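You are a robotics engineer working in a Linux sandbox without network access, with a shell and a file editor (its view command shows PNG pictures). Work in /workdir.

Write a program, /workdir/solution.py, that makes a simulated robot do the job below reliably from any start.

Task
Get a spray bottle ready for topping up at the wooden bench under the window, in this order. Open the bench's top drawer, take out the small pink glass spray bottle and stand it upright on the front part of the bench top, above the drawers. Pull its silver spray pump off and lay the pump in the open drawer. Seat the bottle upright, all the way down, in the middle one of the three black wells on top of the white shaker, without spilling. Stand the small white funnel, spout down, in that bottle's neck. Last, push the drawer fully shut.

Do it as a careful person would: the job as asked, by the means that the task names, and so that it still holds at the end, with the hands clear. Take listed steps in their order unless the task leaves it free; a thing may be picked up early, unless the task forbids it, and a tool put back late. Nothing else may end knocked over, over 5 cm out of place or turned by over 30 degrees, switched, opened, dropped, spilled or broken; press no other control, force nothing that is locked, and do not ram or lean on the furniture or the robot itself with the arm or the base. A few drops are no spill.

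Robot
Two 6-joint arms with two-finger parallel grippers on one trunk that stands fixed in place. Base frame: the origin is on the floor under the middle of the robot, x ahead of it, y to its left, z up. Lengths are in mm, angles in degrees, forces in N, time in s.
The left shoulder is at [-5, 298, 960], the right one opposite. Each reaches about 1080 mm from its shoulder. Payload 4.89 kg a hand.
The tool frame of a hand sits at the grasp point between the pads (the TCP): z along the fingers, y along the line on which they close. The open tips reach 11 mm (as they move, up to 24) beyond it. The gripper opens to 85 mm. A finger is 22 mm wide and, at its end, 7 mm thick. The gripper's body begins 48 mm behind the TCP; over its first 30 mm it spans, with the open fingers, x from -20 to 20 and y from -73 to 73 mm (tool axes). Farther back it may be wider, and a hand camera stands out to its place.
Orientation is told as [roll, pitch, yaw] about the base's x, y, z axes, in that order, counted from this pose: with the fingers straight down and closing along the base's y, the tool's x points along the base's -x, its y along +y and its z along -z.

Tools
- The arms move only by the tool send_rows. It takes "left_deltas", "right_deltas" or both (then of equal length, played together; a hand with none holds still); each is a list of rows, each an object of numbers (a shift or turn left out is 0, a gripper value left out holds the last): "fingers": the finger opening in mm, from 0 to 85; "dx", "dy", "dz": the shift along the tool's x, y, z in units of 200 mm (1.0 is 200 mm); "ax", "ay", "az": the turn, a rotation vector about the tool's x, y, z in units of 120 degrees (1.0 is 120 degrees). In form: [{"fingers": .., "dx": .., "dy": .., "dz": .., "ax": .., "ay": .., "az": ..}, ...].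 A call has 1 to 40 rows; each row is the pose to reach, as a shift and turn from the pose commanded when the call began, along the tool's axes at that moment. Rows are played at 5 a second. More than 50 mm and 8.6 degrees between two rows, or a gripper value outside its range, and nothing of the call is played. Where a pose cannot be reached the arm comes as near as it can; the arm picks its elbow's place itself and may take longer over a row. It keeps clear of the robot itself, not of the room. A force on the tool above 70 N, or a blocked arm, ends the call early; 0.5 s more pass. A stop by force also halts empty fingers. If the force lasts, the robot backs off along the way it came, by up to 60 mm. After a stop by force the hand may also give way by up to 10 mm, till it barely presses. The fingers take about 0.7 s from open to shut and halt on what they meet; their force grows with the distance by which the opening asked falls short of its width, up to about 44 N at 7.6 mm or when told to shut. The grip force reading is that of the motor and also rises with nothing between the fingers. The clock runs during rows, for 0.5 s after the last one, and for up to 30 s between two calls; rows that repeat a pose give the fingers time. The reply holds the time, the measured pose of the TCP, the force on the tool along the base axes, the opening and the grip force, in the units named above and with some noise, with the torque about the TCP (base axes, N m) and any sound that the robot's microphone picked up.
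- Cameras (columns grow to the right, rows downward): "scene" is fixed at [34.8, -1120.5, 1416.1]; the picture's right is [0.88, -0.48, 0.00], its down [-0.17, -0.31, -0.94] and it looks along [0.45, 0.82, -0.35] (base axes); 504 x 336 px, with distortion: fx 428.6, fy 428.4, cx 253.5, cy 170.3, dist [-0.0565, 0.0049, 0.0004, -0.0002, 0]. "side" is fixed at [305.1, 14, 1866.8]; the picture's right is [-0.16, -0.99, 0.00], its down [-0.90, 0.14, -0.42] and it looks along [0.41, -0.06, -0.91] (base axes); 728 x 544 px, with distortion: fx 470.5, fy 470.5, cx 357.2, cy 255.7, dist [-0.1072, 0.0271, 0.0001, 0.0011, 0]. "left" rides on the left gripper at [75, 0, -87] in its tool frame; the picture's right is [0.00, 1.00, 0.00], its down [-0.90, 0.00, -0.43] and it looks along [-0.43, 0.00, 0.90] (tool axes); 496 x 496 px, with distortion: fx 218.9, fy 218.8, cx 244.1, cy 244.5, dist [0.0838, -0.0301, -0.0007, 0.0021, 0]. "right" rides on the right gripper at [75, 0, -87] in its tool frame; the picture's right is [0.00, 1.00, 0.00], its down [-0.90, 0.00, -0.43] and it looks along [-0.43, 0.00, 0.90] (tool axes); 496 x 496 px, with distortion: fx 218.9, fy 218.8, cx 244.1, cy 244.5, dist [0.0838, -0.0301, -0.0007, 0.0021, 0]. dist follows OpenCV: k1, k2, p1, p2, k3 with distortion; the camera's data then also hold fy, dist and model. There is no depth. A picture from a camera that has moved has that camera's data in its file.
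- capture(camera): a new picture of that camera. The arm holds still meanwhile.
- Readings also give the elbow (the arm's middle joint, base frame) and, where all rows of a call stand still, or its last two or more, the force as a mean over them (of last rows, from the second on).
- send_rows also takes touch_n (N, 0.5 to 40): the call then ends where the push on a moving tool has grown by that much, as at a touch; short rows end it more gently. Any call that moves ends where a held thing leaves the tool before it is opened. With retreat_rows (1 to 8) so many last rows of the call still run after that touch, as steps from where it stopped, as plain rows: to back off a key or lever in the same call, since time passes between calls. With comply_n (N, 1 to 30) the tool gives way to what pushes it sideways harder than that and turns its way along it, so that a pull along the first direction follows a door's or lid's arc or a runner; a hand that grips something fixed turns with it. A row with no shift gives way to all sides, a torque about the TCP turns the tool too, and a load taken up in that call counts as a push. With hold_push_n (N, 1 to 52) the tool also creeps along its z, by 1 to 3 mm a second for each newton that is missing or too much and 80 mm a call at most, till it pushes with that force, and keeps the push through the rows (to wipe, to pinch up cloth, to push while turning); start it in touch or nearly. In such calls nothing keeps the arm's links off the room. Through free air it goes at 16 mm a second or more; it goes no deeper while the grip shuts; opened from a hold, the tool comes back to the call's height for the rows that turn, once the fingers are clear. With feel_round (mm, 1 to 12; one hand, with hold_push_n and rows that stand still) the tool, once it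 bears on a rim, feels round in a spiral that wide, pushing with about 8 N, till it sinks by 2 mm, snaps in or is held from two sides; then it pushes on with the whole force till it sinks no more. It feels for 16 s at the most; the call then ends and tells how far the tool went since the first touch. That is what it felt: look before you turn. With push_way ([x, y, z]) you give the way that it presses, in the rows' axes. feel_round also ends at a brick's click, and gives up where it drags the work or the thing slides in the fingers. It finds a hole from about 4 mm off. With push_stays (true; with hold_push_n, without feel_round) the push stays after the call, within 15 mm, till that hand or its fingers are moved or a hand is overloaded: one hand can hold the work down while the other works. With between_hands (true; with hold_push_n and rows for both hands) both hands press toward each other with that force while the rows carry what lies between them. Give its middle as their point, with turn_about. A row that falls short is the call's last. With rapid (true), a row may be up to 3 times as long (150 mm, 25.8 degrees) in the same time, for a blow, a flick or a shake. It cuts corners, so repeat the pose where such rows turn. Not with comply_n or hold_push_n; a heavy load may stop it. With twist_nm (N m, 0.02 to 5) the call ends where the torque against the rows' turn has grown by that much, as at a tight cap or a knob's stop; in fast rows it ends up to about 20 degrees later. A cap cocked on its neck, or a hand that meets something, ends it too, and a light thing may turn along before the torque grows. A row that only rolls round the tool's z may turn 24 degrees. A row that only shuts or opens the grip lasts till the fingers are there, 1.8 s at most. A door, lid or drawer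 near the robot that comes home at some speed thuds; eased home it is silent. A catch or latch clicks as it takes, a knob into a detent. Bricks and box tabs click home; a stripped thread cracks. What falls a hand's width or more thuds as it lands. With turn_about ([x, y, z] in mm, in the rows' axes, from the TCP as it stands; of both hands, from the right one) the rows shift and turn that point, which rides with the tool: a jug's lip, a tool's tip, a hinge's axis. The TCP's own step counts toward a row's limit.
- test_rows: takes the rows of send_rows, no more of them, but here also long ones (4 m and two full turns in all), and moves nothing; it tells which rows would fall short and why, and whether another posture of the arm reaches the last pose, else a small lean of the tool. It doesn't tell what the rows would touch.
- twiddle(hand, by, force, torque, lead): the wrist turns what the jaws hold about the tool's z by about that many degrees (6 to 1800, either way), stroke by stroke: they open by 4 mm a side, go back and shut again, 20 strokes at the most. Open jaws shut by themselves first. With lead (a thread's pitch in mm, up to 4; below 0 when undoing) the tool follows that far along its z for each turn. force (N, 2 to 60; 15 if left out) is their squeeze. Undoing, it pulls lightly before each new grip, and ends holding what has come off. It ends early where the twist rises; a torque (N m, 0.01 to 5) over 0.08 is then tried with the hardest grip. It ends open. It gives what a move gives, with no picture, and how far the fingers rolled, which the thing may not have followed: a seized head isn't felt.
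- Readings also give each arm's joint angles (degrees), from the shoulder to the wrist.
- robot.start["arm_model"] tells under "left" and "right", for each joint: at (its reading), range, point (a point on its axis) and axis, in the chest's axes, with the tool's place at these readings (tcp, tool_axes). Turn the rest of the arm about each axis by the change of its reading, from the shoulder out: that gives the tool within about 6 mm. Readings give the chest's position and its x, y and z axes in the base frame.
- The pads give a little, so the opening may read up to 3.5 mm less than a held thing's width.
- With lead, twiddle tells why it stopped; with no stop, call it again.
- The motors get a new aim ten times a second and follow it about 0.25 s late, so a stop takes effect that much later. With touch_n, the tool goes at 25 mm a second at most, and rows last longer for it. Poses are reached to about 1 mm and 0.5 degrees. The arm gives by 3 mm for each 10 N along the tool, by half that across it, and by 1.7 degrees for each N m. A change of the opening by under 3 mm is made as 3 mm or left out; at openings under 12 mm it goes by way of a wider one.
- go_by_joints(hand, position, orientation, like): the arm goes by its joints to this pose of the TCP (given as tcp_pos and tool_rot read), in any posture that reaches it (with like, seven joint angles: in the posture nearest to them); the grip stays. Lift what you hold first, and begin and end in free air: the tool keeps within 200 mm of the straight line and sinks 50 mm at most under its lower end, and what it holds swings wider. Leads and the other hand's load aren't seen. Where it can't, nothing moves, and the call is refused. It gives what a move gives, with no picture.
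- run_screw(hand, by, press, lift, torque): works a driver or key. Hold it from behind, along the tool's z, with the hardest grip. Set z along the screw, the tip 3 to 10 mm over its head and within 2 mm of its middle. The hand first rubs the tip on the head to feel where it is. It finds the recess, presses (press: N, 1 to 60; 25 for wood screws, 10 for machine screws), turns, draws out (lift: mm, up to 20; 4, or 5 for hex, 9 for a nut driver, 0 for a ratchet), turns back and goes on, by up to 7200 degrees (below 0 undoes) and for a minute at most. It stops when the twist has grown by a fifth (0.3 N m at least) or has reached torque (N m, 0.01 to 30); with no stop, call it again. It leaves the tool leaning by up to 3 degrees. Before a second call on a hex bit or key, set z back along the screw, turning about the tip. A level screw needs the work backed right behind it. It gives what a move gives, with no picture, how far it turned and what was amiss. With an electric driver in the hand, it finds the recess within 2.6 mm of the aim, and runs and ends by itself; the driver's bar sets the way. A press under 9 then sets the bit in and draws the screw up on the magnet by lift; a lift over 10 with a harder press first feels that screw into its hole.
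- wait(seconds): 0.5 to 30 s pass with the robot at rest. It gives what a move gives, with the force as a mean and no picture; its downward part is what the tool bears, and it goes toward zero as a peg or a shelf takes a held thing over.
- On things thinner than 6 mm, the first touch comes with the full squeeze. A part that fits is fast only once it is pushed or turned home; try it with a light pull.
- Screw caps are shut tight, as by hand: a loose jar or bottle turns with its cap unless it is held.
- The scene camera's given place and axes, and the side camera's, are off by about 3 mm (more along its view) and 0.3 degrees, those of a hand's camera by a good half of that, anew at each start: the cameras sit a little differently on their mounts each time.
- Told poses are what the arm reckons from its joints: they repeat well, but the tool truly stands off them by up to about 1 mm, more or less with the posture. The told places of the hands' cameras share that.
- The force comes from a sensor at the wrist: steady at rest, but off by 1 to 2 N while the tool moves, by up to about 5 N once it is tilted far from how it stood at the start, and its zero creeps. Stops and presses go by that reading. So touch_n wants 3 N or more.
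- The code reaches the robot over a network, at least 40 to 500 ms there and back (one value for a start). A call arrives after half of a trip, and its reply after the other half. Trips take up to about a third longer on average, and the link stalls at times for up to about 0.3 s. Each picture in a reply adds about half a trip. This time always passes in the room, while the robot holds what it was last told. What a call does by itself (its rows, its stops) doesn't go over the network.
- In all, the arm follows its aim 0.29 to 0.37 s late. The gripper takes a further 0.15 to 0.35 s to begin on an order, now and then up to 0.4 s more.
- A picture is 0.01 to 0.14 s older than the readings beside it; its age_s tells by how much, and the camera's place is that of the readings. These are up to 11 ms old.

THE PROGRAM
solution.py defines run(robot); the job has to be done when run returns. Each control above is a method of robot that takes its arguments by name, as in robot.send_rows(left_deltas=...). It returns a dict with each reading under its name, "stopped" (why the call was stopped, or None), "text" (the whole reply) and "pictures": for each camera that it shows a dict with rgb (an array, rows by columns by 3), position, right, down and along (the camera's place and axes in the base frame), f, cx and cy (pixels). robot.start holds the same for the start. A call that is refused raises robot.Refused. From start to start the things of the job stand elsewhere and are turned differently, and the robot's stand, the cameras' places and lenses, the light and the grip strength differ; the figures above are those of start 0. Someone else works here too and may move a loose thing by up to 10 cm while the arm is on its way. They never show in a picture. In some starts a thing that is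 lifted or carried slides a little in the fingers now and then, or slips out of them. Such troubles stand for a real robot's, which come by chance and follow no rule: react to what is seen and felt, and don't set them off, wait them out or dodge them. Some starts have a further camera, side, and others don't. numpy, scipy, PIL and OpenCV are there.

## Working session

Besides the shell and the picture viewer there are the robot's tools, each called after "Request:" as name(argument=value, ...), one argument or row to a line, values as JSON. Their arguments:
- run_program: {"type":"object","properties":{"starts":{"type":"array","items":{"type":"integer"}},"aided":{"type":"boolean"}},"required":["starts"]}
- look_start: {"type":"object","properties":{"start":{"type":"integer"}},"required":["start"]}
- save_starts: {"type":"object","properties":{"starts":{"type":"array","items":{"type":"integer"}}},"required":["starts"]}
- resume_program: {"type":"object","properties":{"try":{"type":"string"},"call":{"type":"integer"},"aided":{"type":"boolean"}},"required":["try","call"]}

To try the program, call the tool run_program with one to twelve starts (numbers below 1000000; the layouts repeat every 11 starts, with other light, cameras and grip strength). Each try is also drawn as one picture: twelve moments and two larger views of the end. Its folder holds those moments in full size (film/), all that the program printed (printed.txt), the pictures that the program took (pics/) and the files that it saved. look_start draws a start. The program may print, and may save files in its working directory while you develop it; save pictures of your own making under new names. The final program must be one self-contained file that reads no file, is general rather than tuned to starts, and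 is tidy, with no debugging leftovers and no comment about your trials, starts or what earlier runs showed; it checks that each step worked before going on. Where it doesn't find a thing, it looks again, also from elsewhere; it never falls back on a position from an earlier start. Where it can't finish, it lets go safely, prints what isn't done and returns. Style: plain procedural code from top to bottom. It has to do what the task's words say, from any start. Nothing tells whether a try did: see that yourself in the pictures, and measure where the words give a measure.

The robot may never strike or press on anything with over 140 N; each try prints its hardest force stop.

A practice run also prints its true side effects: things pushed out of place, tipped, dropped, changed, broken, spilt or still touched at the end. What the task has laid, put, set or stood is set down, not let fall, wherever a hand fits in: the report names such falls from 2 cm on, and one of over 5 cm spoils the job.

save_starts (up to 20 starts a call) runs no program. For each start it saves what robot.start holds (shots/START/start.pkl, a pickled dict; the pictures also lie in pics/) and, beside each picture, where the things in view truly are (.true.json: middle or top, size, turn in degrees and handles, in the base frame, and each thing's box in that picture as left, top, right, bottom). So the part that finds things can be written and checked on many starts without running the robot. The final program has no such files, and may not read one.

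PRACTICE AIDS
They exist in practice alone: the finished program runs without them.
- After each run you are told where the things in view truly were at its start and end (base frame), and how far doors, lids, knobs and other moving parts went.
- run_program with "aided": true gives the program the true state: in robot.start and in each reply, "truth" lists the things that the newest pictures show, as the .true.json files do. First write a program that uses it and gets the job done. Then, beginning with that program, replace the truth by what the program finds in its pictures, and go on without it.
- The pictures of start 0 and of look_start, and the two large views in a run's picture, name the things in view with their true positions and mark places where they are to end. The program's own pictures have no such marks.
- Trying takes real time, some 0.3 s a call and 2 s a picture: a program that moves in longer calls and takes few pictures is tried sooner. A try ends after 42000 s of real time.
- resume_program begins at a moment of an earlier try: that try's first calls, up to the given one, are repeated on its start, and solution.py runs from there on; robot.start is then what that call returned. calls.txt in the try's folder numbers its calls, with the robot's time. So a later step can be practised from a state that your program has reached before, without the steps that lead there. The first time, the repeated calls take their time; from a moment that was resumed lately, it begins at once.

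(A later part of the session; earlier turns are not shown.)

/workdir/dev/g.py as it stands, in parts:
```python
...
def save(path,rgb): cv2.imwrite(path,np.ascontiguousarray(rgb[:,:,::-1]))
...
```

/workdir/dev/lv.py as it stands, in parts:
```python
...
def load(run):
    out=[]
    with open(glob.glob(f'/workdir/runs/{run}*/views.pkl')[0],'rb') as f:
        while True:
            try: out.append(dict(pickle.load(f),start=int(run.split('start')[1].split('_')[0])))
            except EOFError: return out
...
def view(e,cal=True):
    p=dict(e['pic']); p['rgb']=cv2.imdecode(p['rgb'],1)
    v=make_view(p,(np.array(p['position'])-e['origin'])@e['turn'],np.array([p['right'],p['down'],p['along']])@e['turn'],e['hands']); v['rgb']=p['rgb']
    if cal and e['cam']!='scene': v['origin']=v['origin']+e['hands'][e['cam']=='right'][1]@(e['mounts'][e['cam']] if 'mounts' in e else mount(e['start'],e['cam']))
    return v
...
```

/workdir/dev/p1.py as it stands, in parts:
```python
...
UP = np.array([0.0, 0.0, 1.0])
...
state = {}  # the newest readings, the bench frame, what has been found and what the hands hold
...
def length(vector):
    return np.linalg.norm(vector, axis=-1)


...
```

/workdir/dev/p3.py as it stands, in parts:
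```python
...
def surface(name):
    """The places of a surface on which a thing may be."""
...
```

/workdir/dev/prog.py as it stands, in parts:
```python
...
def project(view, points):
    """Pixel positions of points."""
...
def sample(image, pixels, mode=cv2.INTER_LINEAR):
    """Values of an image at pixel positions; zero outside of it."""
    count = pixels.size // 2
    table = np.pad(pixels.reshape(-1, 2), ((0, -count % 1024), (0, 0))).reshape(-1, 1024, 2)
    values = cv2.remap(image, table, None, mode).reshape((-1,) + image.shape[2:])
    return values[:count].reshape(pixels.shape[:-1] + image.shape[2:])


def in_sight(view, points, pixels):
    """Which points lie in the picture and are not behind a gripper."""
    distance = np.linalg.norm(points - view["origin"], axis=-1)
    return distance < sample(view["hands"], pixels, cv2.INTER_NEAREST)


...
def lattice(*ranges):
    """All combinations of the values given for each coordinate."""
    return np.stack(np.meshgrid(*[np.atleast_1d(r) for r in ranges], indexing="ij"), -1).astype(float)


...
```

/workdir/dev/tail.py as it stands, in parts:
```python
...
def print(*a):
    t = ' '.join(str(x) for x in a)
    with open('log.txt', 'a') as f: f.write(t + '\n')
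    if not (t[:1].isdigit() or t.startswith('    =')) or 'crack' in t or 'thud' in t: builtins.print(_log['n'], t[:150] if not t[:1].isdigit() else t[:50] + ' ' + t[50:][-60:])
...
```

```bash
cd /workdir/dev; sed -n '421,$p' p3.py
```

```text
def pull_pump(robot, foot):
    """The right hand holds the bottle low down while the left one pulls the pump up by its collar."""
    take_from_side(robot, closed_bottle_score, foot, 35, 24)
    axes = aim(-90, 35)
    place = foot + 77 * UP - 11 * axes[:, 2]
    go(robot, "left", place - 70 * axes[:, 2] + 60 * UP, axes, GRIPS["pump's collar"][2])
    go(robot, "left", place - 45 * axes[:, 2], axes)
    go(robot, "left", place, axes, step=8, touch_n=10)
    note_load("left", foot, UP)
    take(robot, "left", "pump's collar")
    for height, step in ((20, 2), (85, GENTLY)):
        go(robot, "left", place + height * UP, step=step)
        check(not lost("right"), "the bottle came up with the pump")
    state["loads"]["left"] = "pump"
    go(robot, "left", (-80, 150, place[2] + 80), step=25)
    set_down(robot, "right", BENCH_TOP)
    back_off(robot, "right", 70)
    park(robot, "right")


def lay_pump(robot, place, axes):
    rise(robot, "left", 1020)
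    go(robot, "left", (-110, 100, 1020), aim(0, 90))
    go(robot, "left", place + 220 * UP, axes)
    go(robot, "left", place + 40 * UP, step=20, touch_n=10)
    check(lower(robot, "left", place[2], 12) < 12, "the pump did not come down on the drawer's floor")
    release(robot, "left")
    go_by(robot, "left", 60 * UP, step=12)
    go_by(robot, "left", 160 * UP)


def move_pump(robot):
    """Bring the pump into the drawer: from the bottle or, if it has slipped, from wherever it lies."""
    if not state["loads"]["left"]:
        state["pump spot"] = pump_spot(survey(robot, "right", surface("drawer")))
        foot = bottle_at_front(robot, bottle_score)
        views = [look(robot, "right")]
        if closed_bottle_score(views, foot[None]) > open_bottle_score(views, foot[None]):
            pull_pump(robot, foot)
        else:
            park(robot, "right")
            point, axis = find(robot, "left", "pump", pump_score, ("drawer", "bench middle", "bench left"))
            if point[2] > BENCH_TOP:
                take_lying(robot, "left", "pump", "pump", pump_score, point, axis)
    if state["loads"]["left"]:
        lay_pump(robot, *state["pump spot"])
        find(robot, "left", "pump", pump_score, ["drawer"])
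    park(robot, "left")


# ---------------------------------------------------------------- the funnel

def tab_way(views, mouth):
    """Which way the tab on the rim of the standing funnel points."""
    poses = lattice(*mouth, range(0, 360, 4)).reshape(-1, 4)
    inner, outer = [placed([(x, side * y, 1) for x in (27, 30) for side in (-1, 1)], poses) for y in (1.5, 9)]
    return way(poses[colour_match(views, "white", lambda eye: (inner, outer, 1)).argmax(), 3])


def wall_grip(mouth, axis, side):
    """The pose in which the right hand pinches the funnel's wall on this side, which keeps it round."""
    side = tool_axes(axis, side)[:, 0]
    cos, sin = np.cos(np.radians(FUNNEL_SLANT)), np.sin(np.radians(FUNNEL_SLANT))
    inward, outward = cos * axis - sin * side, sin * axis + cos * side
    return mouth + FUNNEL_RADIUS * side - 14 * inward - 1.3 * outward, tool_axes(inward, np.cross(side, axis))


def take_standing_funnel(robot, mouth):
    """Take the funnel by its spout, with its tab away from where the other hand will take hold."""
    mouth = hover(robot, "left", "funnel", funnel_score, mouth,
                  lambda point: (point + 135 * UP, aim(0, 85), GRIPS["funnel's spout"][2]))
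    views = [look(robot, "left")]
    tab = tab_way(views, mouth)
    choices = [aim(heading, 72) for heading in (0, -30, 30, -60, 55, -90, 90) if way(heading) @ tab > -0.6]
    place, axes = roomiest("left", "funnel's spout", [(mouth + 41 * UP - 14 * axes[:, 2], axes) for axes in choices])
    views.append(look_from(robot, "left", place - 46 * axes[:, 2], axes))
    found, value = standing(funnel_score, views[1:], near(mouth, 30))
    check(value > 0.45 and length(found - mouth) < 8, "the funnel is no longer where it was seen")
    found = standing(funnel_score, views, near(mouth, 6))[0]
    go(robot, "left", place + found - mouth, axes, step=8, touch_n=8)
    take(robot, "left", "funnel's spout")
    note_load("left", found, UP)
    rise(robot, "left", max(BENCH_TOP, mouth[2]) + (80 if 0 < mouth[0] < 140 else 125))


def hand_over(robot):
    """The left hand holds the funnel level by its spout, and the right one takes it by its wall."""
    giving, meeting, level = aim(90, 152), MEETING, way(90, -10)
    if state["in hand"]["left"][1][2] > -0.5:  # the spout lies across the fingers, so one of them will be under it
        giving, meeting = tool_axes(way(0, 8), way(90)), MEETING + 53 * UP
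    go(robot, "left", (meeting[0], 250, pose("left")[0][2]), aim(0, 90))
    bring(robot, "left", meeting + (0, 20, 10), level, giving)
    bring(robot, "left", meeting, level)
    go(robot, "right", meeting + (-30, -130, 150), tool_axes(way(90, 60), way(180)), GRIPS["funnel's wall"][2])
    go(robot, "right", meeting + (0, -75, 60), tool_axes(way(90, 28), way(180)))
    mouth, axis, value = held(funnel_score, [look(robot, hand) for hand in HANDS], "left")
    check(value > 0.4, "the funnel is not seen in the left hand")
    note_load("left", mouth, axis)
    place, axes = wall_grip(mouth, axis, UP)
    go(robot, "right", place - 25 * axes[:, 2], axes)
    go(robot, "right", place, step=8)
    take(robot, "right", "funnel's wall")
    note_load("right", mouth, axis)
    release(robot, "left")
    back_off(robot, "left", 70)
    park(robot, "left")


def camera_error(view, foot):
    """How far a view's camera is off to the side, going by where it shows the mouth of the bottle."""
    sideways = tool_axes(foot + BOTTLE_HEIGHT * UP - view["origin"], UP)[:, :2].T
    shift, _ = best_fit(lambda shifts: open_bottle_score([view], foot + shifts @ sideways),
                        lattice(around(0, 8, 1), around(0, 8, 1)), (0.5, 0.5))
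    shift, value = refine(lambda shifts: mouth_score([view], foot + shifts @ sideways), shift, (0.5, 0.5))
    check(value > 0.2, "the bottle's mouth is not seen")
    return shift @ sideways


def see_spout(robot, errors):
    """See how the funnel sits in the right hand; gives where the tip of its spout is."""
    views = [look(robot, hand, hiding=()) for hand in HANDS]
    views = [dict(view, origin=view["origin"] - error) for view, error in zip(views, errors)]
    mouth, axis, value = held(hanging_funnel_score, views, "right")
    check(value > 0.25, "the funnel is not seen in the right hand")
    note_load("right", mouth, axis)
    return mouth + FUNNEL_LENGTH * axis


def dip_spout(robot, nudge):
    """Aim the spout at the neck and dip it in; gives how deep it went, or None if it caught on the rim."""
    neck = state["bottle"] + BOTTLE_HEIGHT * UP
    errors = [camera_error(look(robot, hand), state["bottle"]) for hand in HANDS]
    see_spout(robot, errors)
    bring(robot, "right", neck + (FUNNEL_LENGTH + SPOUT_CLEAR) * UP, -UP, step=12)
    miss = see_spout(robot, errors) - neck
    if length(miss[:2]) > 3:
        return None
    level = pose("right")[0] - miss + nudge
    go(robot, "right", level + 8 * UP, step=GENTLY)
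    move(robot, "right", np.r_[pose("right")[0][:2], level[2] - 7], step=8, touch_n=4)
    miss = see_spout(robot, errors) - neck
    if length(miss[:2]) < 7 and miss[2] < -3.5:
        return level[2] - pose("right")[0][2]
    go(robot, "right", level + SPOUT_CLEAR * UP, step=GENTLY)
    return None


def insert_funnel(robot):
    """Guide the spout into the neck, which is barely wider, with both hands' cameras looking on."""
    over_neck = state["bottle"] + (BOTTLE_HEIGHT + FUNNEL_LENGTH + SPOUT_CLEAR) * UP
    rise(robot, "right", min(pose("right")[0][2] + 60, over_neck[2] + 25))
    bring(robot, "right", over_neck + (-150, 0, 9), -UP, tool_axes(way(25, 90 - FUNNEL_SLANT), way(-65)), step=25)
    watch_well(robot)
    bring(robot, "right", over_neck, -UP, step=20)
    for nudge in (0, 0, *(0.9 * way([0, 120, 240]))):
        depth = dip_spout(robot, nudge)
        if depth:
            break
    check(depth, "the spout does not go into the neck")
    seated = pose("right")[0] - (SPOUT_IN_NECK - depth) * UP
    move(robot, "right", seated, step=3, touch_n=4)
    check(pose("right")[0][2] < seated[2] + 5, "the spout did not go all the way into the neck")
    release(robot, "right")
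    back_off(robot, "right", 45)
    stop_watching(robot)


def funnel_in_neck(robot):
    """Whether the funnel is seen standing in the bottle's neck, where it may lean a little."""
    views, neck, above = well_views(robot), state["bottle"] + BOTTLE_HEIGHT * UP, FUNNEL_LENGTH - SPOUT_IN_NECK

    def score(shifts):
        axis = unit(np.c_[shifts[:, 3:], np.full(len(shifts), -above)])
        return round_edges(views, CONE, neck + shifts[:, :3] - above * axis, axis)

    shifts, value = best_fit(score, lattice(*[around(0, reach, 1.5) for reach in (7.5, 7.5, 3, 6, 6)]), [1] * 5)
    return value > 0.48 and length(shifts[:2]) < 12 and abs(shifts[2]) < 6 and length(shifts[3:]) < 8


def take_lying_funnel(robot, mouth, axis):
    """Take the funnel by its wall with the right hand if that can get there, else by its spout with the left."""
    wall = "funnel's wall"
    if mouth[1] < 260 and max(rooms_for("right", wall, lying_grips("funnel", wall, mouth, axis))) > 0:
        park(robot, "left")
        take_lying(robot, "right", "funnel", wall, funnel_score, mouth, axis)
    else:
        take_lying(robot, "left", "funnel", "funnel's spout", funnel_score, mouth, axis)


def place_funnel(robot):
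    if not any(state["loads"].values()):
        if state["retrying"] and funnel_in_neck(robot):
            return
        mouth, axis = find(robot, "left", "funnel", funnel_score, ("bench left", "bench middle", "drawer", "shaker"))
        if axis[2] > 0.9:
            take_standing_funnel(robot, mouth)
        else:
            take_lying_funnel(robot, mouth, axis)
    if state["loads"]["left"]:
        hand_over(robot)
    insert_funnel(robot)
    check(funnel_in_neck(robot), "the funnel is not seen standing in the neck")


# ---------------------------------------------------------------- the job

def recover(robot):
    """After a mishap: put the bottle down, keep hold of the pump or funnel, and park the empty hands."""
    loads = state["loads"]
    if loads["right"] == "bottle" and lost("right") and opening("right") > 10:  # it may hang by its neck or pump
        loads["right"] = None
        lower(robot, "right", (DRAWER_FLOOR if pose("right")[0][0] < 0 else BENCH_TOP) + 70)
        loads["right"] = "bottle"
    for hand in HANDS:
        if lost(hand) or loads[hand] == "handle":
            release(robot, hand)
    for hand in HANDS:
        if loads[hand] == "bottle" and abs(load_pose(hand)[0][2] - BENCH_TOP) > 5:
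            stand_at_front(robot)
        elif loads[hand] in ("bottle", "pump's collar"):
            set_down(robot, hand, BENCH_TOP)
        place, axes = pose(hand)
        if not loads[hand] and length(place - in_bench_frame(PARKING[hand])) > 20:
            move(robot, hand, place - 60 * axes[:, 2] + 5 * UP, step=15)
            park(robot, hand)


def put_aside(robot, hand):
    """Lay whatever a hand still holds on the free front part of the bench."""
    rise(robot, hand, 1150)
    move(robot, hand, (60, 190, 1150))
    move(robot, hand, (60, 190, BENCH_TOP + 100), touch_n=6)
    lower(robot, hand, BENCH_TOP + 25, 5)
    release(robot, hand)
    park(robot, hand)


def let_go(robot):
    for hand in HANDS:
        try:
            recover(robot)
            if state["loads"][hand]:
                put_aside(robot, hand)
        except Trouble as trouble:
            print(f"While letting go: {trouble}.")


def carry_out(robot, job, step):
    """Do a step of the job, starting it anew after each mishap; gives whether it is done."""
    for attempt in range(ATTEMPTS):
        state["retrying"] = attempt > 0
        try:
            if state["retrying"]:
                recover(robot)
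            step(robot)
            return True
        except Trouble as trouble:
            print(f"While trying to {job}: {trouble}.")
    return False


def run(robot):
    state.update(readings=dict(robot.start), mounts={}, loads=dict.fromkeys(HANDS))
    state["in hand"] = {}
    steps = [("find the drawer", find_bench), ("open the drawer", open_drawer), ("find the shaker", find_well),
             ("stand the bottle on the bench", stand_bottle), ("lay the pump in the drawer", move_pump),
             ("seat the bottle in the shaker", seat_bottle), ("stand the funnel in the bottle", place_funnel),
             ("shut the drawer", shut_drawer)]
    for number, (job, step) in enumerate(steps):
        if not carry_out(robot, job, step):
            let_go(robot)
            print("Not done: " + "; ".join(job for job, _ in steps[number:]) + ".")
            return
    print("The bottle is ready for topping up.")
```

```bash
cd /workdir; ls; ls tries 2>/dev/null | tail -8; cat dev/build.sh dev/tail.py dev/seg.sh dev/key.sh dev/show.py dev/lv.py dev/pre.py
```

```text
dev
pics
runs
shots
solution.py
start0
#!/bin/bash
cd /workdir/dev; cat p1.py p2.py p3.py > prog.py; if [ "$1" = final ]; then cp prog.py ../solution.py; else cat prog.py tail.py $1 > ../solution.py; fi; python -c "import ast;ast.parse(open('/workdir/solution.py').read())"


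# ---- dev logging
import sys, pickle, time
np.set_printoptions(precision=1, suppress=True, linewidth=200)
_log = {'n': 0, 'pics': 0}; HOOKS = []; PRESET = {}; SKIP = []; STOP = []
import builtins
def print(*a):
    t = ' '.join(str(x) for x in a)
    with open('log.txt', 'a') as f: f.write(t + '\n')
    if not (t[:1].isdigit() or t.startswith('    =')) or 'crack' in t or 'thud' in t: builtins.print(_log['n'], t[:150] if not t[:1].isdigit() else t[:50] + ' ' + t[50:][-60:])
def _who(k=2):
    f = sys._getframe(k); names = []
    while f and f.f_code.co_name != 'run':
        if f.f_code.co_name not in ('<lambda>', '<listcomp>', '<genexpr>', 'send', 'move', 'go', 'go_by', 'look', 'look_from', '_fit', '_wrap', 'bring', 'grip', '_carry', 'carry_out'): names.append(f.f_code.co_name)
        f = f.f_back
    return '<'.join(names[:3])
def _truth(r):
    out = []
    for t in r.get('truth', []):
        if t['name'] in ('funnel', 'spray pump', 'spray flacon'):
            c = in_bench_frame(t['centre'])
            if min(length(c[:2] - p) for p in ((60, -120), (129, -173), (60, 550), (39, 687))) > 14 or t['name'] == 'funnel': out.append(f"{t['name'][-6:]} {c} y{t['yaw']} t{t['tilt']}")
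        elif 'handles' in t and 'top closure' in t['name'] and 'handle' in _who(3): out.append(f"handle {in_bench_frame(t['handles'][0])} now {t['now']}")
        elif 'well' in t['name'] and 'well' in _who(3): out.append(f"well {in_bench_frame(t['top'])}")
    return ' | '.join(out)
def _gap(r):
    old = state['readings']; state['readings'] = dict(old, **r)
    (a, ra), (b, rb) = [hand_balls(h, pose(h)[0][None], pose(h)[1], opening(h)) for h in HANDS]
    state['readings'] = old
    g = (length(a[0][:, None] - b[0][None]) - ra[:, None] - rb[None]).min()
    return f" GAP {g:.0f}" if g < 25 else ''
class _Proxy:
    def __init__(s, robot): s.r = robot; s.start = robot.start; s.Refused = robot.Refused
    def __getattr__(s, k): return getattr(s.r, k)
    def send_rows(s, **kw):
        for hook in HOOKS: hook(s.r, kw)
        r = s.r.send_rows(**kw); _log['n'] += 1; h = 'left' if 'left_deltas' in kw else 'right'; o = 'right' if h == 'left' else 'left'
        x = [l[:200] for l in r['text'].split('\n') if l and not l.startswith(('left_', 'right_', 'chest', 't:')) and 'joints allow' not in l]
        print(f"{_log['n']} {_who()} {h[0]} t{r['t']} {in_bench_frame(r[h + '_tcp_pos'])} F{np.array(r[h + '_wrist_force'])} w{r[h + '_gripper_width']}/{r[h + '_gripper_force']}"
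              + (f" other F{np.array(r[o + '_wrist_force'])} w{r[o + '_gripper_width']}/{r[o + '_gripper_force']}" if r[o + '_gripper_width'] < 80 else '') + (f" >> {x}" if x else '') + _gap(r))
        return r
    def capture(s, camera):
        r = s.r.capture(camera=camera); _log['n'] += 1
        print(f"{_log['n']} {_who()} PIC {camera} {_truth(r)}")
        pic = dict(r['pictures'][camera]); pic['rgb'] = cv2.imencode('.png', np.ascontiguousarray(pic['rgb']))[1]
        with open('views.pkl', 'ab') as f:
            pickle.dump(dict(n=_log['n'], who=_who(), cam=camera, pic=pic, truth=r.get('truth'), mounts=state['mounts'], origin=state['origin'], turn=state['turn'],
                             hands=[(*pose(h), opening(h)) for h in ('left', 'right')]), f)
        return r
def _wrap(name, fmt):
    inner = globals()[name]
    def _fit(*a, **k):
        t = time.time(); r = inner(*a, **k)
        if not (name in ('refine', 'best_fit') and sys._getframe(1).f_code.co_name in ('<genexpr>', 'held', 'lying')): print(f"    = {name} {_who()} {fmt(r)} ({time.time() - t:.1f}s)")
        return r
    globals()[name] = _fit
for _n in ('best_fit', 'refine'): _wrap(_n, lambda r: f"{r[0]} score {r[1]:.2f}")
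for _n in ('held', 'lying'): _wrap(_n, lambda r: f"{r[0]} axis {np.round(r[1], 3).tolist()} score {r[2]:.2f}")
_wrap('pump_spot', lambda r: f'{r[0]} {heading_of(r[1][:, 1]) - 90:.0f}'); _wrap('tab_way', str)
_co = carry_out
def _carry(robot, job, step):
    if PRESET: state.update(PRESET); PRESET.clear()
    if step.__name__ in SKIP: return True
    ok = _co(robot, job, step)
    with open('state_' + step.__name__ + '.pkl', 'wb') as f: pickle.dump(dict({k: v for k, v in state.items() if k != 'readings'}, n=_log['n']), f)
    if step.__name__ in STOP: SKIP.extend(['open_drawer', 'stand_bottle', 'move_pump', 'seat_bottle', 'place_funnel', 'shut_drawer'])
    return ok
carry_out = _carry
_run = run
def run(robot): _run(_Proxy(robot))
#!/bin/bash
# seg.sh RUN from to [width]
awk -v a=$2 -v b=$3 '$1+0>0{p=($1>=a&&$1<=b)} p' /workdir/runs/$1*/log.txt | sed -E 's/<[a-z_<]+//; s/ \([0-9.]+s\)//; s/ t[0-9]+\.[0-9]//; s/ +/ /g; s/flacon \[[^|]*\| //; s/well \[[^|]*\| //; s/stopped in row [0-9]+ \([a-z]+ hand\): the force on the tool changed.*/TOUCH/' | cut -c1-${4:-170}
#!/bin/bash
# key.sh RUN pattern
for f in /workdir/runs/$1*/log.txt; do echo "== $(basename $(dirname $f))"; grep -E "$2" $f | sed -E 's/<[a-z_<]+//; s/ t[0-9]+\.[0-9]//; s/ \([0-9.]+s\)//; s/ +/ /g; s/stopped in row [0-9]+ \([a-z]+ hand\): the force on the tool changed.*/TOUCH/' | cut -c1-${3:-170}; done
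from lv import *
import sys
run=sys.argv[1]; E=load(run); ns=[int(a) for a in sys.argv[3:]]; sc=float(sys.argv[2])
ims=[]
for e in E:
    if e['n'] in ns or not ns:
        im=cv2.imdecode(e['pic']['rgb'],1); c=np.zeros((496,496,3),np.uint8); c[:im.shape[0],:496]=im[:496,:496]; im=cv2.resize(c,None,fx=sc,fy=sc,interpolation=cv2.INTER_AREA if sc<1 else cv2.INTER_CUBIC)
        cv2.putText(im,f"{e['n']} {e['cam']} {e['who'][:22]}",(3,12),0,.4,(0,255,0)); ims.append(im)
k=int(2000//ims[0].shape[1]); ims+=[ims[0]*0]*(-len(ims)%k if len(ims)>k else 0)
save('m.png',np.vstack([np.hstack(ims[i:i+k]) for i in range(0,len(ims),k)]))
from t import *
def load(run):
    out=[]
    with open(glob.glob(f'/workdir/runs/{run}*/views.pkl')[0],'rb') as f:
        while True:
            try: out.append(dict(pickle.load(f),start=int(run.split('start')[1].split('_')[0])))
            except EOFError: return out
_M={}
def mount(start,h):
    if (start,h) not in _M:
        S=pickle.load(open(f'../shots/{start}/start.pkl','rb')); p=S['pictures'][h]
        turn=Rotation.from_euler('xyz',S[h+'_tool_rot'],degrees=True).as_matrix()@np.diag([-1,1,-1])
        v=make_view(p,np.array(p['position']),np.array([p['right'],p['down'],p['along']]),[])
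        _M[start,h]=best_fit(lambda s:pads_score(v,np.array(S[h+'_tcp_pos']),turn,s),lattice(around(0,7,1),around(0,5,1),around(0,9,1)),(.5,.5,.5))[0]
    return _M[start,h]
def view(e,cal=True):
    p=dict(e['pic']); p['rgb']=cv2.imdecode(p['rgb'],1)
    v=make_view(p,(np.array(p['position'])-e['origin'])@e['turn'],np.array([p['right'],p['down'],p['along']])@e['turn'],e['hands']); v['rgb']=p['rgb']
    if cal and e['cam']!='scene': v['origin']=v['origin']+e['hands'][e['cam']=='right'][1]@(e['mounts'][e['cam']] if 'mounts' in e else mount(e['start'],e['cam']))
    return v
def true(e,name,key='centre'):
    return [((np.array(t[key],float).reshape(-1)[:3]-e['origin'])@e['turn'],t) for t in e['truth'] or [] if t['name']==name]
import sys,glob,pickle,numpy as np
# pre.py RUN LASTDONESTEP [extra python]
order=['find_bench','open_drawer','find_well','stand_bottle','move_pump','seat_bottle','place_funnel','shut_drawer']
st=pickle.load(open(glob.glob(f'/workdir/runs/{sys.argv[1]}*/state_{sys.argv[2]}.pkl')[0],'rb'))
print('call',st.pop('n'),file=sys.stderr)
with np.printoptions(precision=8,suppress=True): print("\nfrom numpy import array\nPRESET.update(%r)\nSKIP+=%r"%(st,order[:order.index(sys.argv[2])+1]))
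for x in sys.argv[3:]: print(x)
```

View /workdir/dev/m.png

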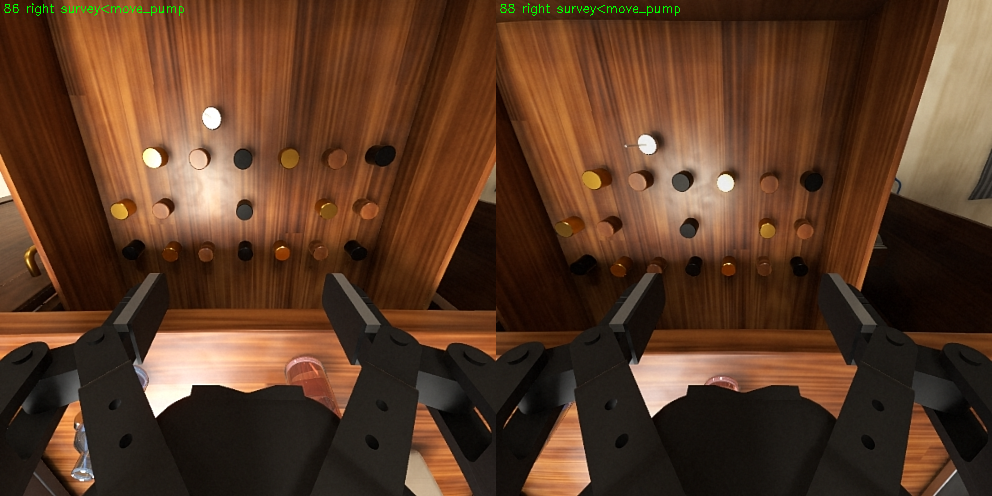

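```bash
cd /workdir/dev; cat crop.py; ./seg.sh 044_start103 60 140 200; ls ../runs/044_start103*
```

```text
from lv import *
import sys
# crop.py RUN x,y,z halfsize n...
run=sys.argv[1]; E=load(run); P=np.array([float(a) for a in sys.argv[2].split(',')]); h=int(sys.argv[3]); ns=[int(a) for a in sys.argv[4:]]
ims=[]
for e in E:
    if e['n'] in ns:
        v=view(e); u=project(v,P[None])[0]; im=cv2.imdecode(e['pic']['rgb'],1)
        s=480/(2*h); M=np.array([[s,0,240-s*u[0]],[0,s,240-s*u[1]]]); im=cv2.warpAffine(im,M,(480,480),flags=cv2.INTER_CUBIC)
        cv2.drawMarker(im,(240,240),(0,255,0),0,9,1)
        cv2.putText(im,f"{e['n']} {e['cam']} {e['who'][:22]}",(3,12),0,.45,(0,255,0)); ims.append(im)
k=4; ims+=[ims[0]*0]*(-len(ims)%k if len(ims)>k else 0)
save('m.png',np.vstack([np.hstack(ims[i:i+k]) for i in range(0,len(ims),k)]))
60 take_from_side r [ -27.2 3.8 1040.1] F[-0.7 1.9 -0.4] w70.0/0.1
61 take_from_side r [ -1.9 23.3 952.5] F[-1.4 3.1 -1. ] w70.0/0.1
62 take_from_side PIC right funnel [ 59.6 389.8 926. ] y-98.0 t0 | y pump [ 51.6 58.8 952. ] y-176.0 t0
 = best_fit standing [ 57.9 63.2 900. ] score 0.38
63 take_from_side r [ 42.7 53.8 928.3] F[-1.6 3.2 -0.8] w70.0/0.0
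64 take r [ 42.7 53.6 928.2] F[-1.8 3. -0.7] w38.4/37.7
65 pull_pump l [ 50. 125.2 1083.2] F[-0.5 1.5 -1.4] w39.6/0.1 other F[-1.9 2.7 -0.5] w38.4/38.2
66 pull_pump l [ 51.1 105.1 1009.1] F[-0.5 1.7 -0.6] w39.6/0.0 other F[-1.9 3.1 -0.7] w38.4/38.0
67 pull_pump l [ 50.6 68.2 982.8] F[ 0.1 1.8 -1.4] w39.6/0.1 other F[-2. 3.1 -0.6] w38.4/38.1 GAP 14
68 take l [ 50.7 68.3 982.8] F[ 0.4 2.3 -1.2] w23.7/39.0 other F[-1.8 3. -0.7] w38.4/38.4 GAP 20
69 pull_pump l [ 50.8 68.2 1003.6] F[ 0.3 1.6 -1.9] w23.7/39.1 other F[-1.9 3. -0.6] w38.4/37.7 >> ['heard: pop']
70 pull_pump l [ 50.6 67.8 1068.8] F[ 0.2 1.9 -2.4] w23.7/39.1 other F[-1.9 2.8 -0.6] w38.4/38.1
71 pull_pump l [ -80.3 149.6 1062.5] F[ 0.5 1.2 -1.1] w23.7/38.8 other F[-2. 2.7 -0.7] w38.4/38.4
72 lower r [ 42.6 53.6 928.3] F[-1.6 2.8 -0.4] w38.4/37.8 other F[ 0.3 1. -1.2] w23.7/39.3 >> ["TOUCH
73 release r [ 42.6 53.6 928.2] F[-1.8 2.7 -0.8] w64.4/0.2 other F[ 0.5 1.2 -1.3] w23.7/38.4
74 back_off r [ -9.9 16.8 956.6] F[-1.5 3.2 -0.9] w64.4/0.0 other F[ 0.6 1.2 -1. ] w23.7/39.0
75 rise r [ -9.3 17.2 1080. ] F[-1.9 3.1 -1. ] w64.4/0.1 other F[ 0.6 1.1 -1.2] w23.7/38.9
76 park r [-278.8 -311. 1249.1] F[-0.2 0.1 -0.5] w85.3/0.1 other F[ 0.5 1.1 -1.7] w23.7/39.1
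77 lay_pump l [-110.2 100.2 1019.9] F[0.2 0.7 0.6] w22.4/39.5
78 lay_pump l [-211.6 -88.4 963.2] F[-0.1 0.6 0.3] w0.0/31.4 >> ['heard: thud', 'stopped in row 12 (left hand): the held thing left the tool; the commanded pose is now the measured one']
While trying to lay the pump in the drawer: the pump is not in the left hand.
79 release l [-211.5 -88.2 963.2] F[-0.1 0.6 0.3] w34.0/0.0
80 recover l [-201.2 -70.1 1024.8] F[-0.3 0.3 -0.9] w34.0/0.0
81 rise l [-200.8 -70.1 1079.5] F[ 0.7 -0.2 -1. ] w34.0/0.0
82 park l [-280.7 529.4 1200.4] F[ 0.2 -0.2 -0.1] w85.3/0.1
83 survey r [-121.3 -80.4 965.5] F[ 0.2 -0.1 -0.4] w85.3/0.1
84 survey PIC right 
85 survey r [-90.9 0.4 964.5] F[-0.2 -0.4 -0.5] w85.3/0.1
86 survey PIC right 
87 survey r [-120.6 79.8 964.8] F[ 0.3 -0.5 -0.5] w85.3/0.0
88 survey PIC right 
 = pump_spot move_pump [-211.5 32. 743. ] 60
89 hover r [ 35.6 58.9 1032.2] F[-0.1 0.3 -0.2] w64.4/0.1
90 hover PIC right funnel [ 59.6 389.8 926. ] y-98.0 t0
 = best_fit standing [ 50. 58.9 900. ] score 0.44
91 move_pump PIC right funnel [ 59.6 389.8 926. ] y-98.0 t0
92 rise r [ 35.3 58.9 1080.2] F[-0.3 -0.3 -0.7] w64.4/0.1
93 park r [-280.6 -309.8 1249.2] F[ 0.1 -0.1 -0.2] w85.3/0.0
94 survey l [-124.3 -68.6 969.1] F[0.2 0.7 0.2] w85.3/0.0 >> ['left hand out of reach, approached as far as the arm can: row 21 (row 21: joint 3 at its end (1 is at the shoulder); short by 7.0 mm and 
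95 survey PIC left 
96 survey l [-90.9 -0.1 964.8] F[0. 0.3 0.4] w85.3/0.1
97 survey PIC left 
98 survey l [-120.1 80.4 965.5] F[0.1 0.5 0.3] w85.3/0.1
99 survey PIC left 
 = lying find [ 94.4 24.8 716.8] axis [-0.985, -0.021, 0.174] score 0.33
100 survey l [ -42. 43.8 1061.3] F[ 0.3 -0.1 -0.5] w85.3/0.2 >> ['left hand out of reach, approached as far as the arm can: row 5 (row 5: joint 3 at its end (1 is at the shoulder); short by 5.0 mm and
101 survey PIC left funnel [ 59.6 389.8 926. ] y-98.0 t0
102 survey l [ -39.8 45.4 1063.5] F[0.1 0.3 0. ] w85.3/0.1 >> ['left hand out of reach, approached as far as the arm can: row 1 (row 1: joint 3 at its end (1 is at the shoulder); short by 8.0 mm and 0
103 survey PIC left funnel [ 59.6 389.8 926. ] y-98.0 t0
104 survey l [ 1.3 122.8 1114.3] F[-0.2 0. 0.1] w85.3/0.1 >> ['left hand out of reach, approached as far as the arm can: row 4 (row 4: joint 3 at its end (1 is at the shoulder); short by 11.0 mm and 0
105 survey PIC left funnel [ 59.6 389.8 926. ] y-98.0 t0
 = lying find [ 39.6 -139.6 899.8] axis [0.086, 0.981, 0.174] score 0.36
106 survey l [ 30.4 269.6 1148. ] F[ 0. -0.1 0.4] w85.3/0.1
107 survey PIC left funnel [ 59.6 389.8 926. ] y-98.0 t0
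108 survey l [ 59.9 350.1 1148.2] F[0. 0. 0.4] w85.3/0.1
109 survey PIC left funnel [ 59.6 389.8 926. ] y-98.0 t0
110 survey l [ 29.4 429.8 1148.4] F[ 0.6 -0.1 1. ] w85.3/0.2
111 survey PIC left funnel [ 59.6 389.8 926. ] y-98.0 t0
 = lying find [149. 426. 899.8] axis [-0.052, -0.983, 0.174] score 0.35
112 survey l [-121.4 129.9 965.4] F[0.5 0.6 0.4] w85.3/0.1
113 survey PIC left funnel [ 59.6 389.8 926. ] y-98.0 t0
114 survey l [-91.5 40.4 964.6] F[0.3 0.8 0.4] w85.3/0.1
115 survey PIC left 
116 survey l [-110.5 -61.9 964.7] F[0. 0.8 0.6] w85.3/0.1 >> ['left hand out of reach, approached as far as the arm can: row 4 (row 4: joint 3 at its end (1 is at the shoulder); short by 13.0 mm and 0
117 survey PIC left 
 = lying find [108.5 73.6 716.8] axis [-0.984, 0.03, 0.174] score 0.28
118 survey l [ 29.4 220.4 1148.2] F[ 0.1 -0.1 -0.3] w85.3/0.0
119 survey PIC left funnel [ 59.6 389.8 926. ] y-98.0 t0
120 survey l [ 35.2 198.8 1147.9] F[0.3 0.3 0.4] w85.3/0.0 >> ['left hand out of reach, approached as far as the arm can: row 2 (row 2: joint 3 at its end (1 is at the shoulder); short by 22.0 mm and 
121 survey PIC left funnel [ 59.6 389.8 926. ] y-98.0 t0
122 survey l [ 34.6 193.6 1146.6] F[0.3 0.8 0.2] w85.3/0.0 >> ['left hand out of reach, approached as far as the arm can: row 1 (row 1: joint 3 at its end (1 is at the shoulder); short by 8.0 mm and 0
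123 survey PIC left funnel [ 59.6 389.8 926. ] y-98.0 t0
 = lying find [170.3 141.6 935.1] axis [0.246, -0.919, -0.309] score 0.44
While trying to lay the pump in the drawer: there is no room to take the pump.
124 recover l [ 32.7 193.8 1151. ] F[ 0.8 1. -0.2] w85.3/0.1 >> ['left hand out of reach, approached as far as the arm can: row 2 (row 2: joint 3 at its end (1 is at the shoulder); short by 14.0 mm an
125 park l [-279.2 529.9 1199.2] F[ 0.4 -0.1 0.5] w85.3/0.0
126 survey r [-120.9 -80.4 965.1] F[ 0.5 -0.8 -0.1] w85.3/0.1
127 survey PIC right 
128 survey r [-91.7 0.2 965.5] F[ 0.1 -0.8 0. ] w85.3/0.1
129 survey PIC right 
130 survey r [-121.2 79.8 964.9] F[ 0.9 -0.4 0.2] w85.3/0.0
131 survey PIC right 
 = pump_spot move_pump [-211.5 32. 743. ] 60
132 hover r [ 34.9 59.2 1032.5] F[ 0. -0.2 -0.3] w64.4/0.1
133 hover PIC right funnel [ 59.6 389.8 926. ] y-98.0 t0
 = best_fit standing [ 50.1 59.2 900. ] score 0.43
134 move_pump PIC right funnel [ 59.6 389.8 926. ] y-98.0 t0
135 rise r [ 34.4 59.4 1080.8] F[ 0.1 0.3 -0.3] w64.4/0.0
136 park r [-280. -310.5 1248.1] F[ 0.3 -0.3 -0.3] w85.3/0.0
137 survey l [-126.1 -69.1 968.3] F[0.5 0.7 0.3] w85.3/0.0 >> ['left hand out of reach, approached as far as the arm can: row 21 (row 21: joint 3 at its end (1 is at the shoulder); short by 7.0 mm and
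138 survey PIC left 
139 survey l [-90.6 0.2 964.6] F[-0.7 0. 0.4] w85.3/0.1
140 survey PIC left 
calls.txt
film
film.png
log.txt
pics
printed.txt
solution.py
state_find_bench.pkl
state_find_well.pkl
state_move_pump.pkl
state_open_drawer.pkl
state_stand_bottle.pkl
views.pkl
```

```bash
cd /workdir/dev; python - <<'E'
from lv import *
E=load('044_start103')
ims=[]
for e in E:
    if 80<=e['n']<=125:
        print(e['n'],e['cam'],e['who'],[(t['name'],np.round((np.array(t['centre'])-e['origin'])@e['turn']),t.get('tilt')) for t in e['truth'] if 'pump' in t['name']])
for e in E:
    if e['n'] in (86,88):
        im=cv2.imdecode(e['pic']['rgb'],1)
        c=(211,117) if e['n']==86 else (150,145)
        ims.append(cv2.resize(im[c[1]-50:c[1]+50,c[0]-50:c[0]+50],None,fx=6,fy=6,interpolation=cv2.INTER_CUBIC))
save('m.png',np.hstack(ims))
E
```

```text
84 right survey<move_pump []
86 right survey<move_pump []
88 right survey<move_pump []
90 right hover<bottle_at_front<move_pump [('spray pump', array([ 130., -172.,  919.]), 110)]
91 right move_pump [('spray pump', array([ 130., -172.,  919.]), 110)]
95 left survey<find<move_pump []
97 left survey<find<move_pump []
99 left survey<find<move_pump []
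101 left survey<find<move_pump [('spray pump', array([ 130., -172.,  919.]), 110)]
103 left survey<find<move_pump [('spray pump', array([ 130., -172.,  919.]), 110)]
105 left survey<find<move_pump [('spray pump', array([ 130., -172.,  919.]), 110)]
107 left survey<find<move_pump []
109 left survey<find<move_pump [('spray pump', array([ 40., 687., 919.]), 110)]
111 left survey<find<move_pump [('spray pump', array([ 40., 687., 919.]), 110)]
113 left survey<find<move_pump []
115 left survey<find<move_pump []
117 left survey<find<move_pump []
119 left survey<find<move_pump []
121 left survey<find<move_pump []
123 left survey<find<move_pump []
```

View /workdir/dev/m.png

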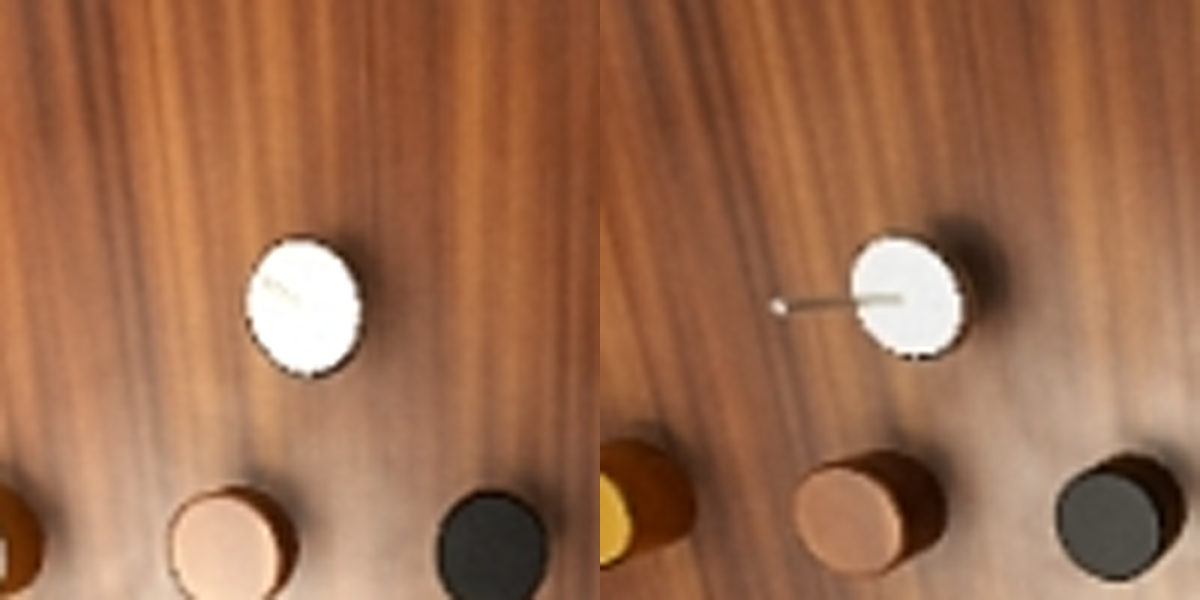

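```bash
cd /workdir/dev; cat t.py; for f in ../runs/*/log.txt; do n=$(grep -c "survey<move_pump PIC right" $f); if [ $n -gt 3 ]; then echo $f $n; grep -E "While trying" $f | sort | uniq -c | cut -c1-140; fi; done
```

```text
import g
from g import load_pic,Rc,save,plane_img,grid
from prog import *
import time,glob,json,pickle
np.set_printoptions(precision=2,suppress=True,linewidth=160)
def own(p,w):
    R=Rc(p); Rt=np.array([[0,1,0],[-.9,0,-.43],[-.43,0,.9]]); Rt=unit(Rt); Q=R.T@Rt; return [(p['position']-Q@[75,0,-87],Q,w)]
def V(f,w=85): p=load_pic(f); return make_view(p,p['position'],Rc(p),own(p,w))
def rep(tag,score,L,steps,true):
    t=time.time(); P,s=peaks(score,L); p,v=best_fit(score,L,steps); far=np.linalg.norm((P-p)[:,:2],axis=1)>12
    print(tag,'err',p-true,'score %.2f'%v,'next',s[far][:2],'%.1fs'%(time.time()-t))
A=np.arange
if __name__=='__main__':
    for i in range(0,20,4):
        vs=[V(f'../shots/{i}/pics/000_{h}.png') for h in ('left','right')]
        H=[t for f in glob.glob(f'../shots/{i}/pics/*.true.json') for t in json.load(open(f))['things'] if 'drawer' in t['name']][0]['handles'][0]
        rep(f'handle {i}',lambda p:handle_score(vs,p),lattice(A(420,850,4),A(-550,250,8),798,around(0,12,6)),[2,2,0,.5],np.r_[H,0])
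    r='../runs/007_start0/pics/'; O=np.array([630,-200,0.])
    for ns,z,tr in ((['023_right','026_right'],717,[530,-218]),(['028_right'],717,[530,-218]),(['042_right'],900,[681,-140]),(['045_right'],900,[681,-140]),(['047_right'],900,[681,-140])):
        vs=[V(r+n+'.png',70) for n in ns]; rep(ns,lambda p:closed_bottle_score(vs,p),lattice(A(-100,100,3)+tr[0],A(-100,100,3)+tr[1],z),[1,1,0],tr+[z])
    for ns,z,tr in ((['084_left'],900,[680,-138]),(['090_right'],900,[680,-138]),(['093_right'],900,[680,-138]),(['067_right'],900,[680,-138]),(['146_right'],984,[921,-109]),(['150_left'],984,[921,-109]),(['113_left'],984,[921,-109])):
        vs=[V(r+n+'.png',70) for n in ns]; rep(ns,lambda p:open_bottle_score(vs,p),lattice(A(-100,100,3)+tr[0],A(-100,100,3)+tr[1],z),[1,1,0],tr+[z])
    vs=[V(r+n+'.png') for n in ('023_right','026_right')]
    for v in vs: v['origin']=v['origin']-O
    state['handle']=np.array([-338,0,798]); t=time.time(); print(pump_spot(vs),time.time()-t)
    for f in ((-100,-18),(-100,150),(-240,0),(-40,0),(-240,-150)): print(f,axes_from_above(np.r_[f,717.])[:,[0,2]].T.tolist())
../runs/037_start2/log.txt 18
      2 While trying to lay the pump in the drawer: the left hand was stopped: stopped in row 5 (left hand): the force on the tool changed b
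      1 While trying to lay the pump in the drawer: the pump is not in the left hand.
      3 While trying to lay the pump in the drawer: there is no room to take the pump.
../runs/038_start2/log.txt 18
      1 While trying to lay the pump in the drawer: the pump is not in the left hand.
      5 While trying to lay the pump in the drawer: there is no room to take the pump.
../runs/039_start2/log.txt 9
      3 While trying to lay the pump in the drawer: the pump is not in the left hand.
../runs/040_start2/log.txt 6
      1 While trying to lay the pump in the drawer: the pump is not in the left hand.
../runs/044_start103/log.txt 18
      1 While trying to lay the pump in the drawer: the pump is not in the left hand.
      5 While trying to lay the pump in the drawer: there is no room to take the pump.
```

```bash
cd /workdir/dev; ./build.sh; cat > diff.py <<'E'
from lv import *
rows=[]
for run in ('037_start2','038_start2','039_start2','040_start2','044_start103'):
    E=[e for e in load(run) if e['who'].startswith('survey<move_pump') and e['cam']=='right']
    state.update(pickle.load(open(glob.glob(f'../runs/{run}*/state_*.pkl')[0],'rb'))); 
    st=pickle.load(open(glob.glob(f'../runs/{run}*/state_move_pump.pkl')[0],'rb')); state['handle']=st['handle']
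    V_=[view(e) for e in E]
    pts=lattice(*surface('drawer'))[:,:,0]+12*UP
    ims=[]
    for k in range(3,len(V_),3):
        res={}
        for key in ('white','dark','crisp edges'):
            ch=[]
            for a,b in zip(V_[:3],V_[k:k+3]):
                pa,pb=project(a,pts),project(b,pts)
                d=sample(a[key],pa)-sample(b[key],pb)
                d=np.abs(d) if d.ndim==2 else length(d)
                ch.append(d*in_sight(a,pts,pa)*in_sight(b,pts,pb))
            m=cv2.blur(np.median(ch,0),(5,5)); res[key]=m
        print(run,k,E[k]['n'],{q:(round(float(m.max()),3),pts.reshape(-1,3)[m.argmax()][:2].tolist()) for q,m in res.items()})
        ims.append(np.clip(res['white']*400,0,255).astype(np.uint8)[:105])
    rows.append(np.hstack(ims+[ims[0]*0]*(5-len(ims))))
save('m.png',cv2.resize(np.dstack([np.vstack(rows)]*3),None,fx=1.7,fy=1.7))
E
python diff.py
```

```text
037_start2 3 31 {'white': (0.143, [-266.58369269, -111.0]), 'dark': (0.067, [-290.58369269, -51.0]), 'crisp edges': (0.035, [-137.58369269000002, -120.0])}
037_start2 6 86 {'white': (0.171, [6.416307309999979, -180.0]), 'dark': (0.086, [-137.58369269000002, 129.0]), 'crisp edges': (0.036, [-137.58369269000002, -117.0])}
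037_start2 9 139 {'white': (0.188, [-260.58369269, 63.0]), 'dark': (0.072, [-134.58369269000002, -168.0]), 'crisp edges': (0.037, [-257.58369269, 63.0])}
037_start2 12 194 {'white': (0.174, [-188.58369269000002, -183.0]), 'dark': (0.071, [-185.58369269000002, -183.0]), 'crisp edges': (0.044, [-137.58369269000002, -117.0])}
037_start2 15 247 {'white': (0.181, [-191.58369269000002, -183.0]), 'dark': (0.083, [-200.58369269000002, 183.0]), 'crisp edges': (0.035, [-122.58369269000002, -51.0])}
038_start2 3 31 {'white': (0.177, [27.41630730999998, -183.0]), 'dark': (0.084, [3.4163073099999792, -105.0]), 'crisp edges': (0.028, [-131.58369269000002, -114.0])}
038_start2 6 56 {'white': (0.201, [3.4163073099999792, -156.0]), 'dark': (0.149, [0.4163073099999792, -156.0]), 'crisp edges': (0.033, [-137.58369269000002, -120.0])}
038_start2 9 81 {'white': (0.153, [-257.58369269, 183.0]), 'dark': (0.097, [-257.58369269, 183.0]), 'crisp edges': (0.037, [-137.58369269000002, -120.0])}
038_start2 12 106 {'white': (0.168, [39.41630730999998, -174.0]), 'dark': (0.089, [-185.58369269000002, -183.0]), 'crisp edges': (0.033, [-188.58369269000002, -183.0])}
038_start2 15 131 {'white': (0.179, [-194.58369269000002, -183.0]), 'dark': (0.118, [3.4163073099999792, -102.0]), 'crisp edges': (0.035, [-191.58369269000002, -183.0])}
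039_start2 3 31 {'white': (0.171, [-260.58369269, 183.0]), 'dark': (0.091, [-200.58369269000002, 183.0]), 'crisp edges': (0.026, [-260.58369269, 60.0])}
039_start2 6 72 {'white': (0.182, [-188.58369269000002, -183.0]), 'dark': (0.085, [-203.58369269000002, 183.0]), 'crisp edges': (0.026, [-140.58369269000002, -117.0])}
040_start2 3 31 {'white': (0.188, [39.41630730999998, -180.0]), 'dark': (0.09, [-128.58369269000002, 183.0]), 'crisp edges': (0.033, [-140.58369269000002, -120.0])}
044_start103 3 84 {'white': (1.586, [-187.49999999999994, -42.0]), 'dark': (0.595, [-187.49999999999994, -39.0]), 'crisp edges': (0.152, [-181.49999999999994, -36.0])}
044_start103 6 127 {'white': (1.571, [-187.49999999999994, -42.0]), 'dark': (0.581, [-187.49999999999994, -39.0]), 'crisp edges': (0.147, [-181.49999999999994, -36.0])}
044_start103 9 170 {'white': (1.609, [-187.49999999999994, -42.0]), 'dark': (0.602, [-187.49999999999994, -39.0]), 'crisp edges': (0.147, [-181.49999999999994, -36.0])}
044_start103 12 213 {'white': (1.626, [-187.49999999999994, -42.0]), 'dark': (0.615, [-187.49999999999994, -42.0]), 'crisp edges': (0.148, [-181.49999999999994, -36.0])}
044_start103 15 256 {'white': (1.607, [-187.49999999999994, -42.0]), 'dark': (0.583, [-187.49999999999994, -33.0]), 'crisp edges': (0.157, [-181.49999999999994, -33.0])}
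```

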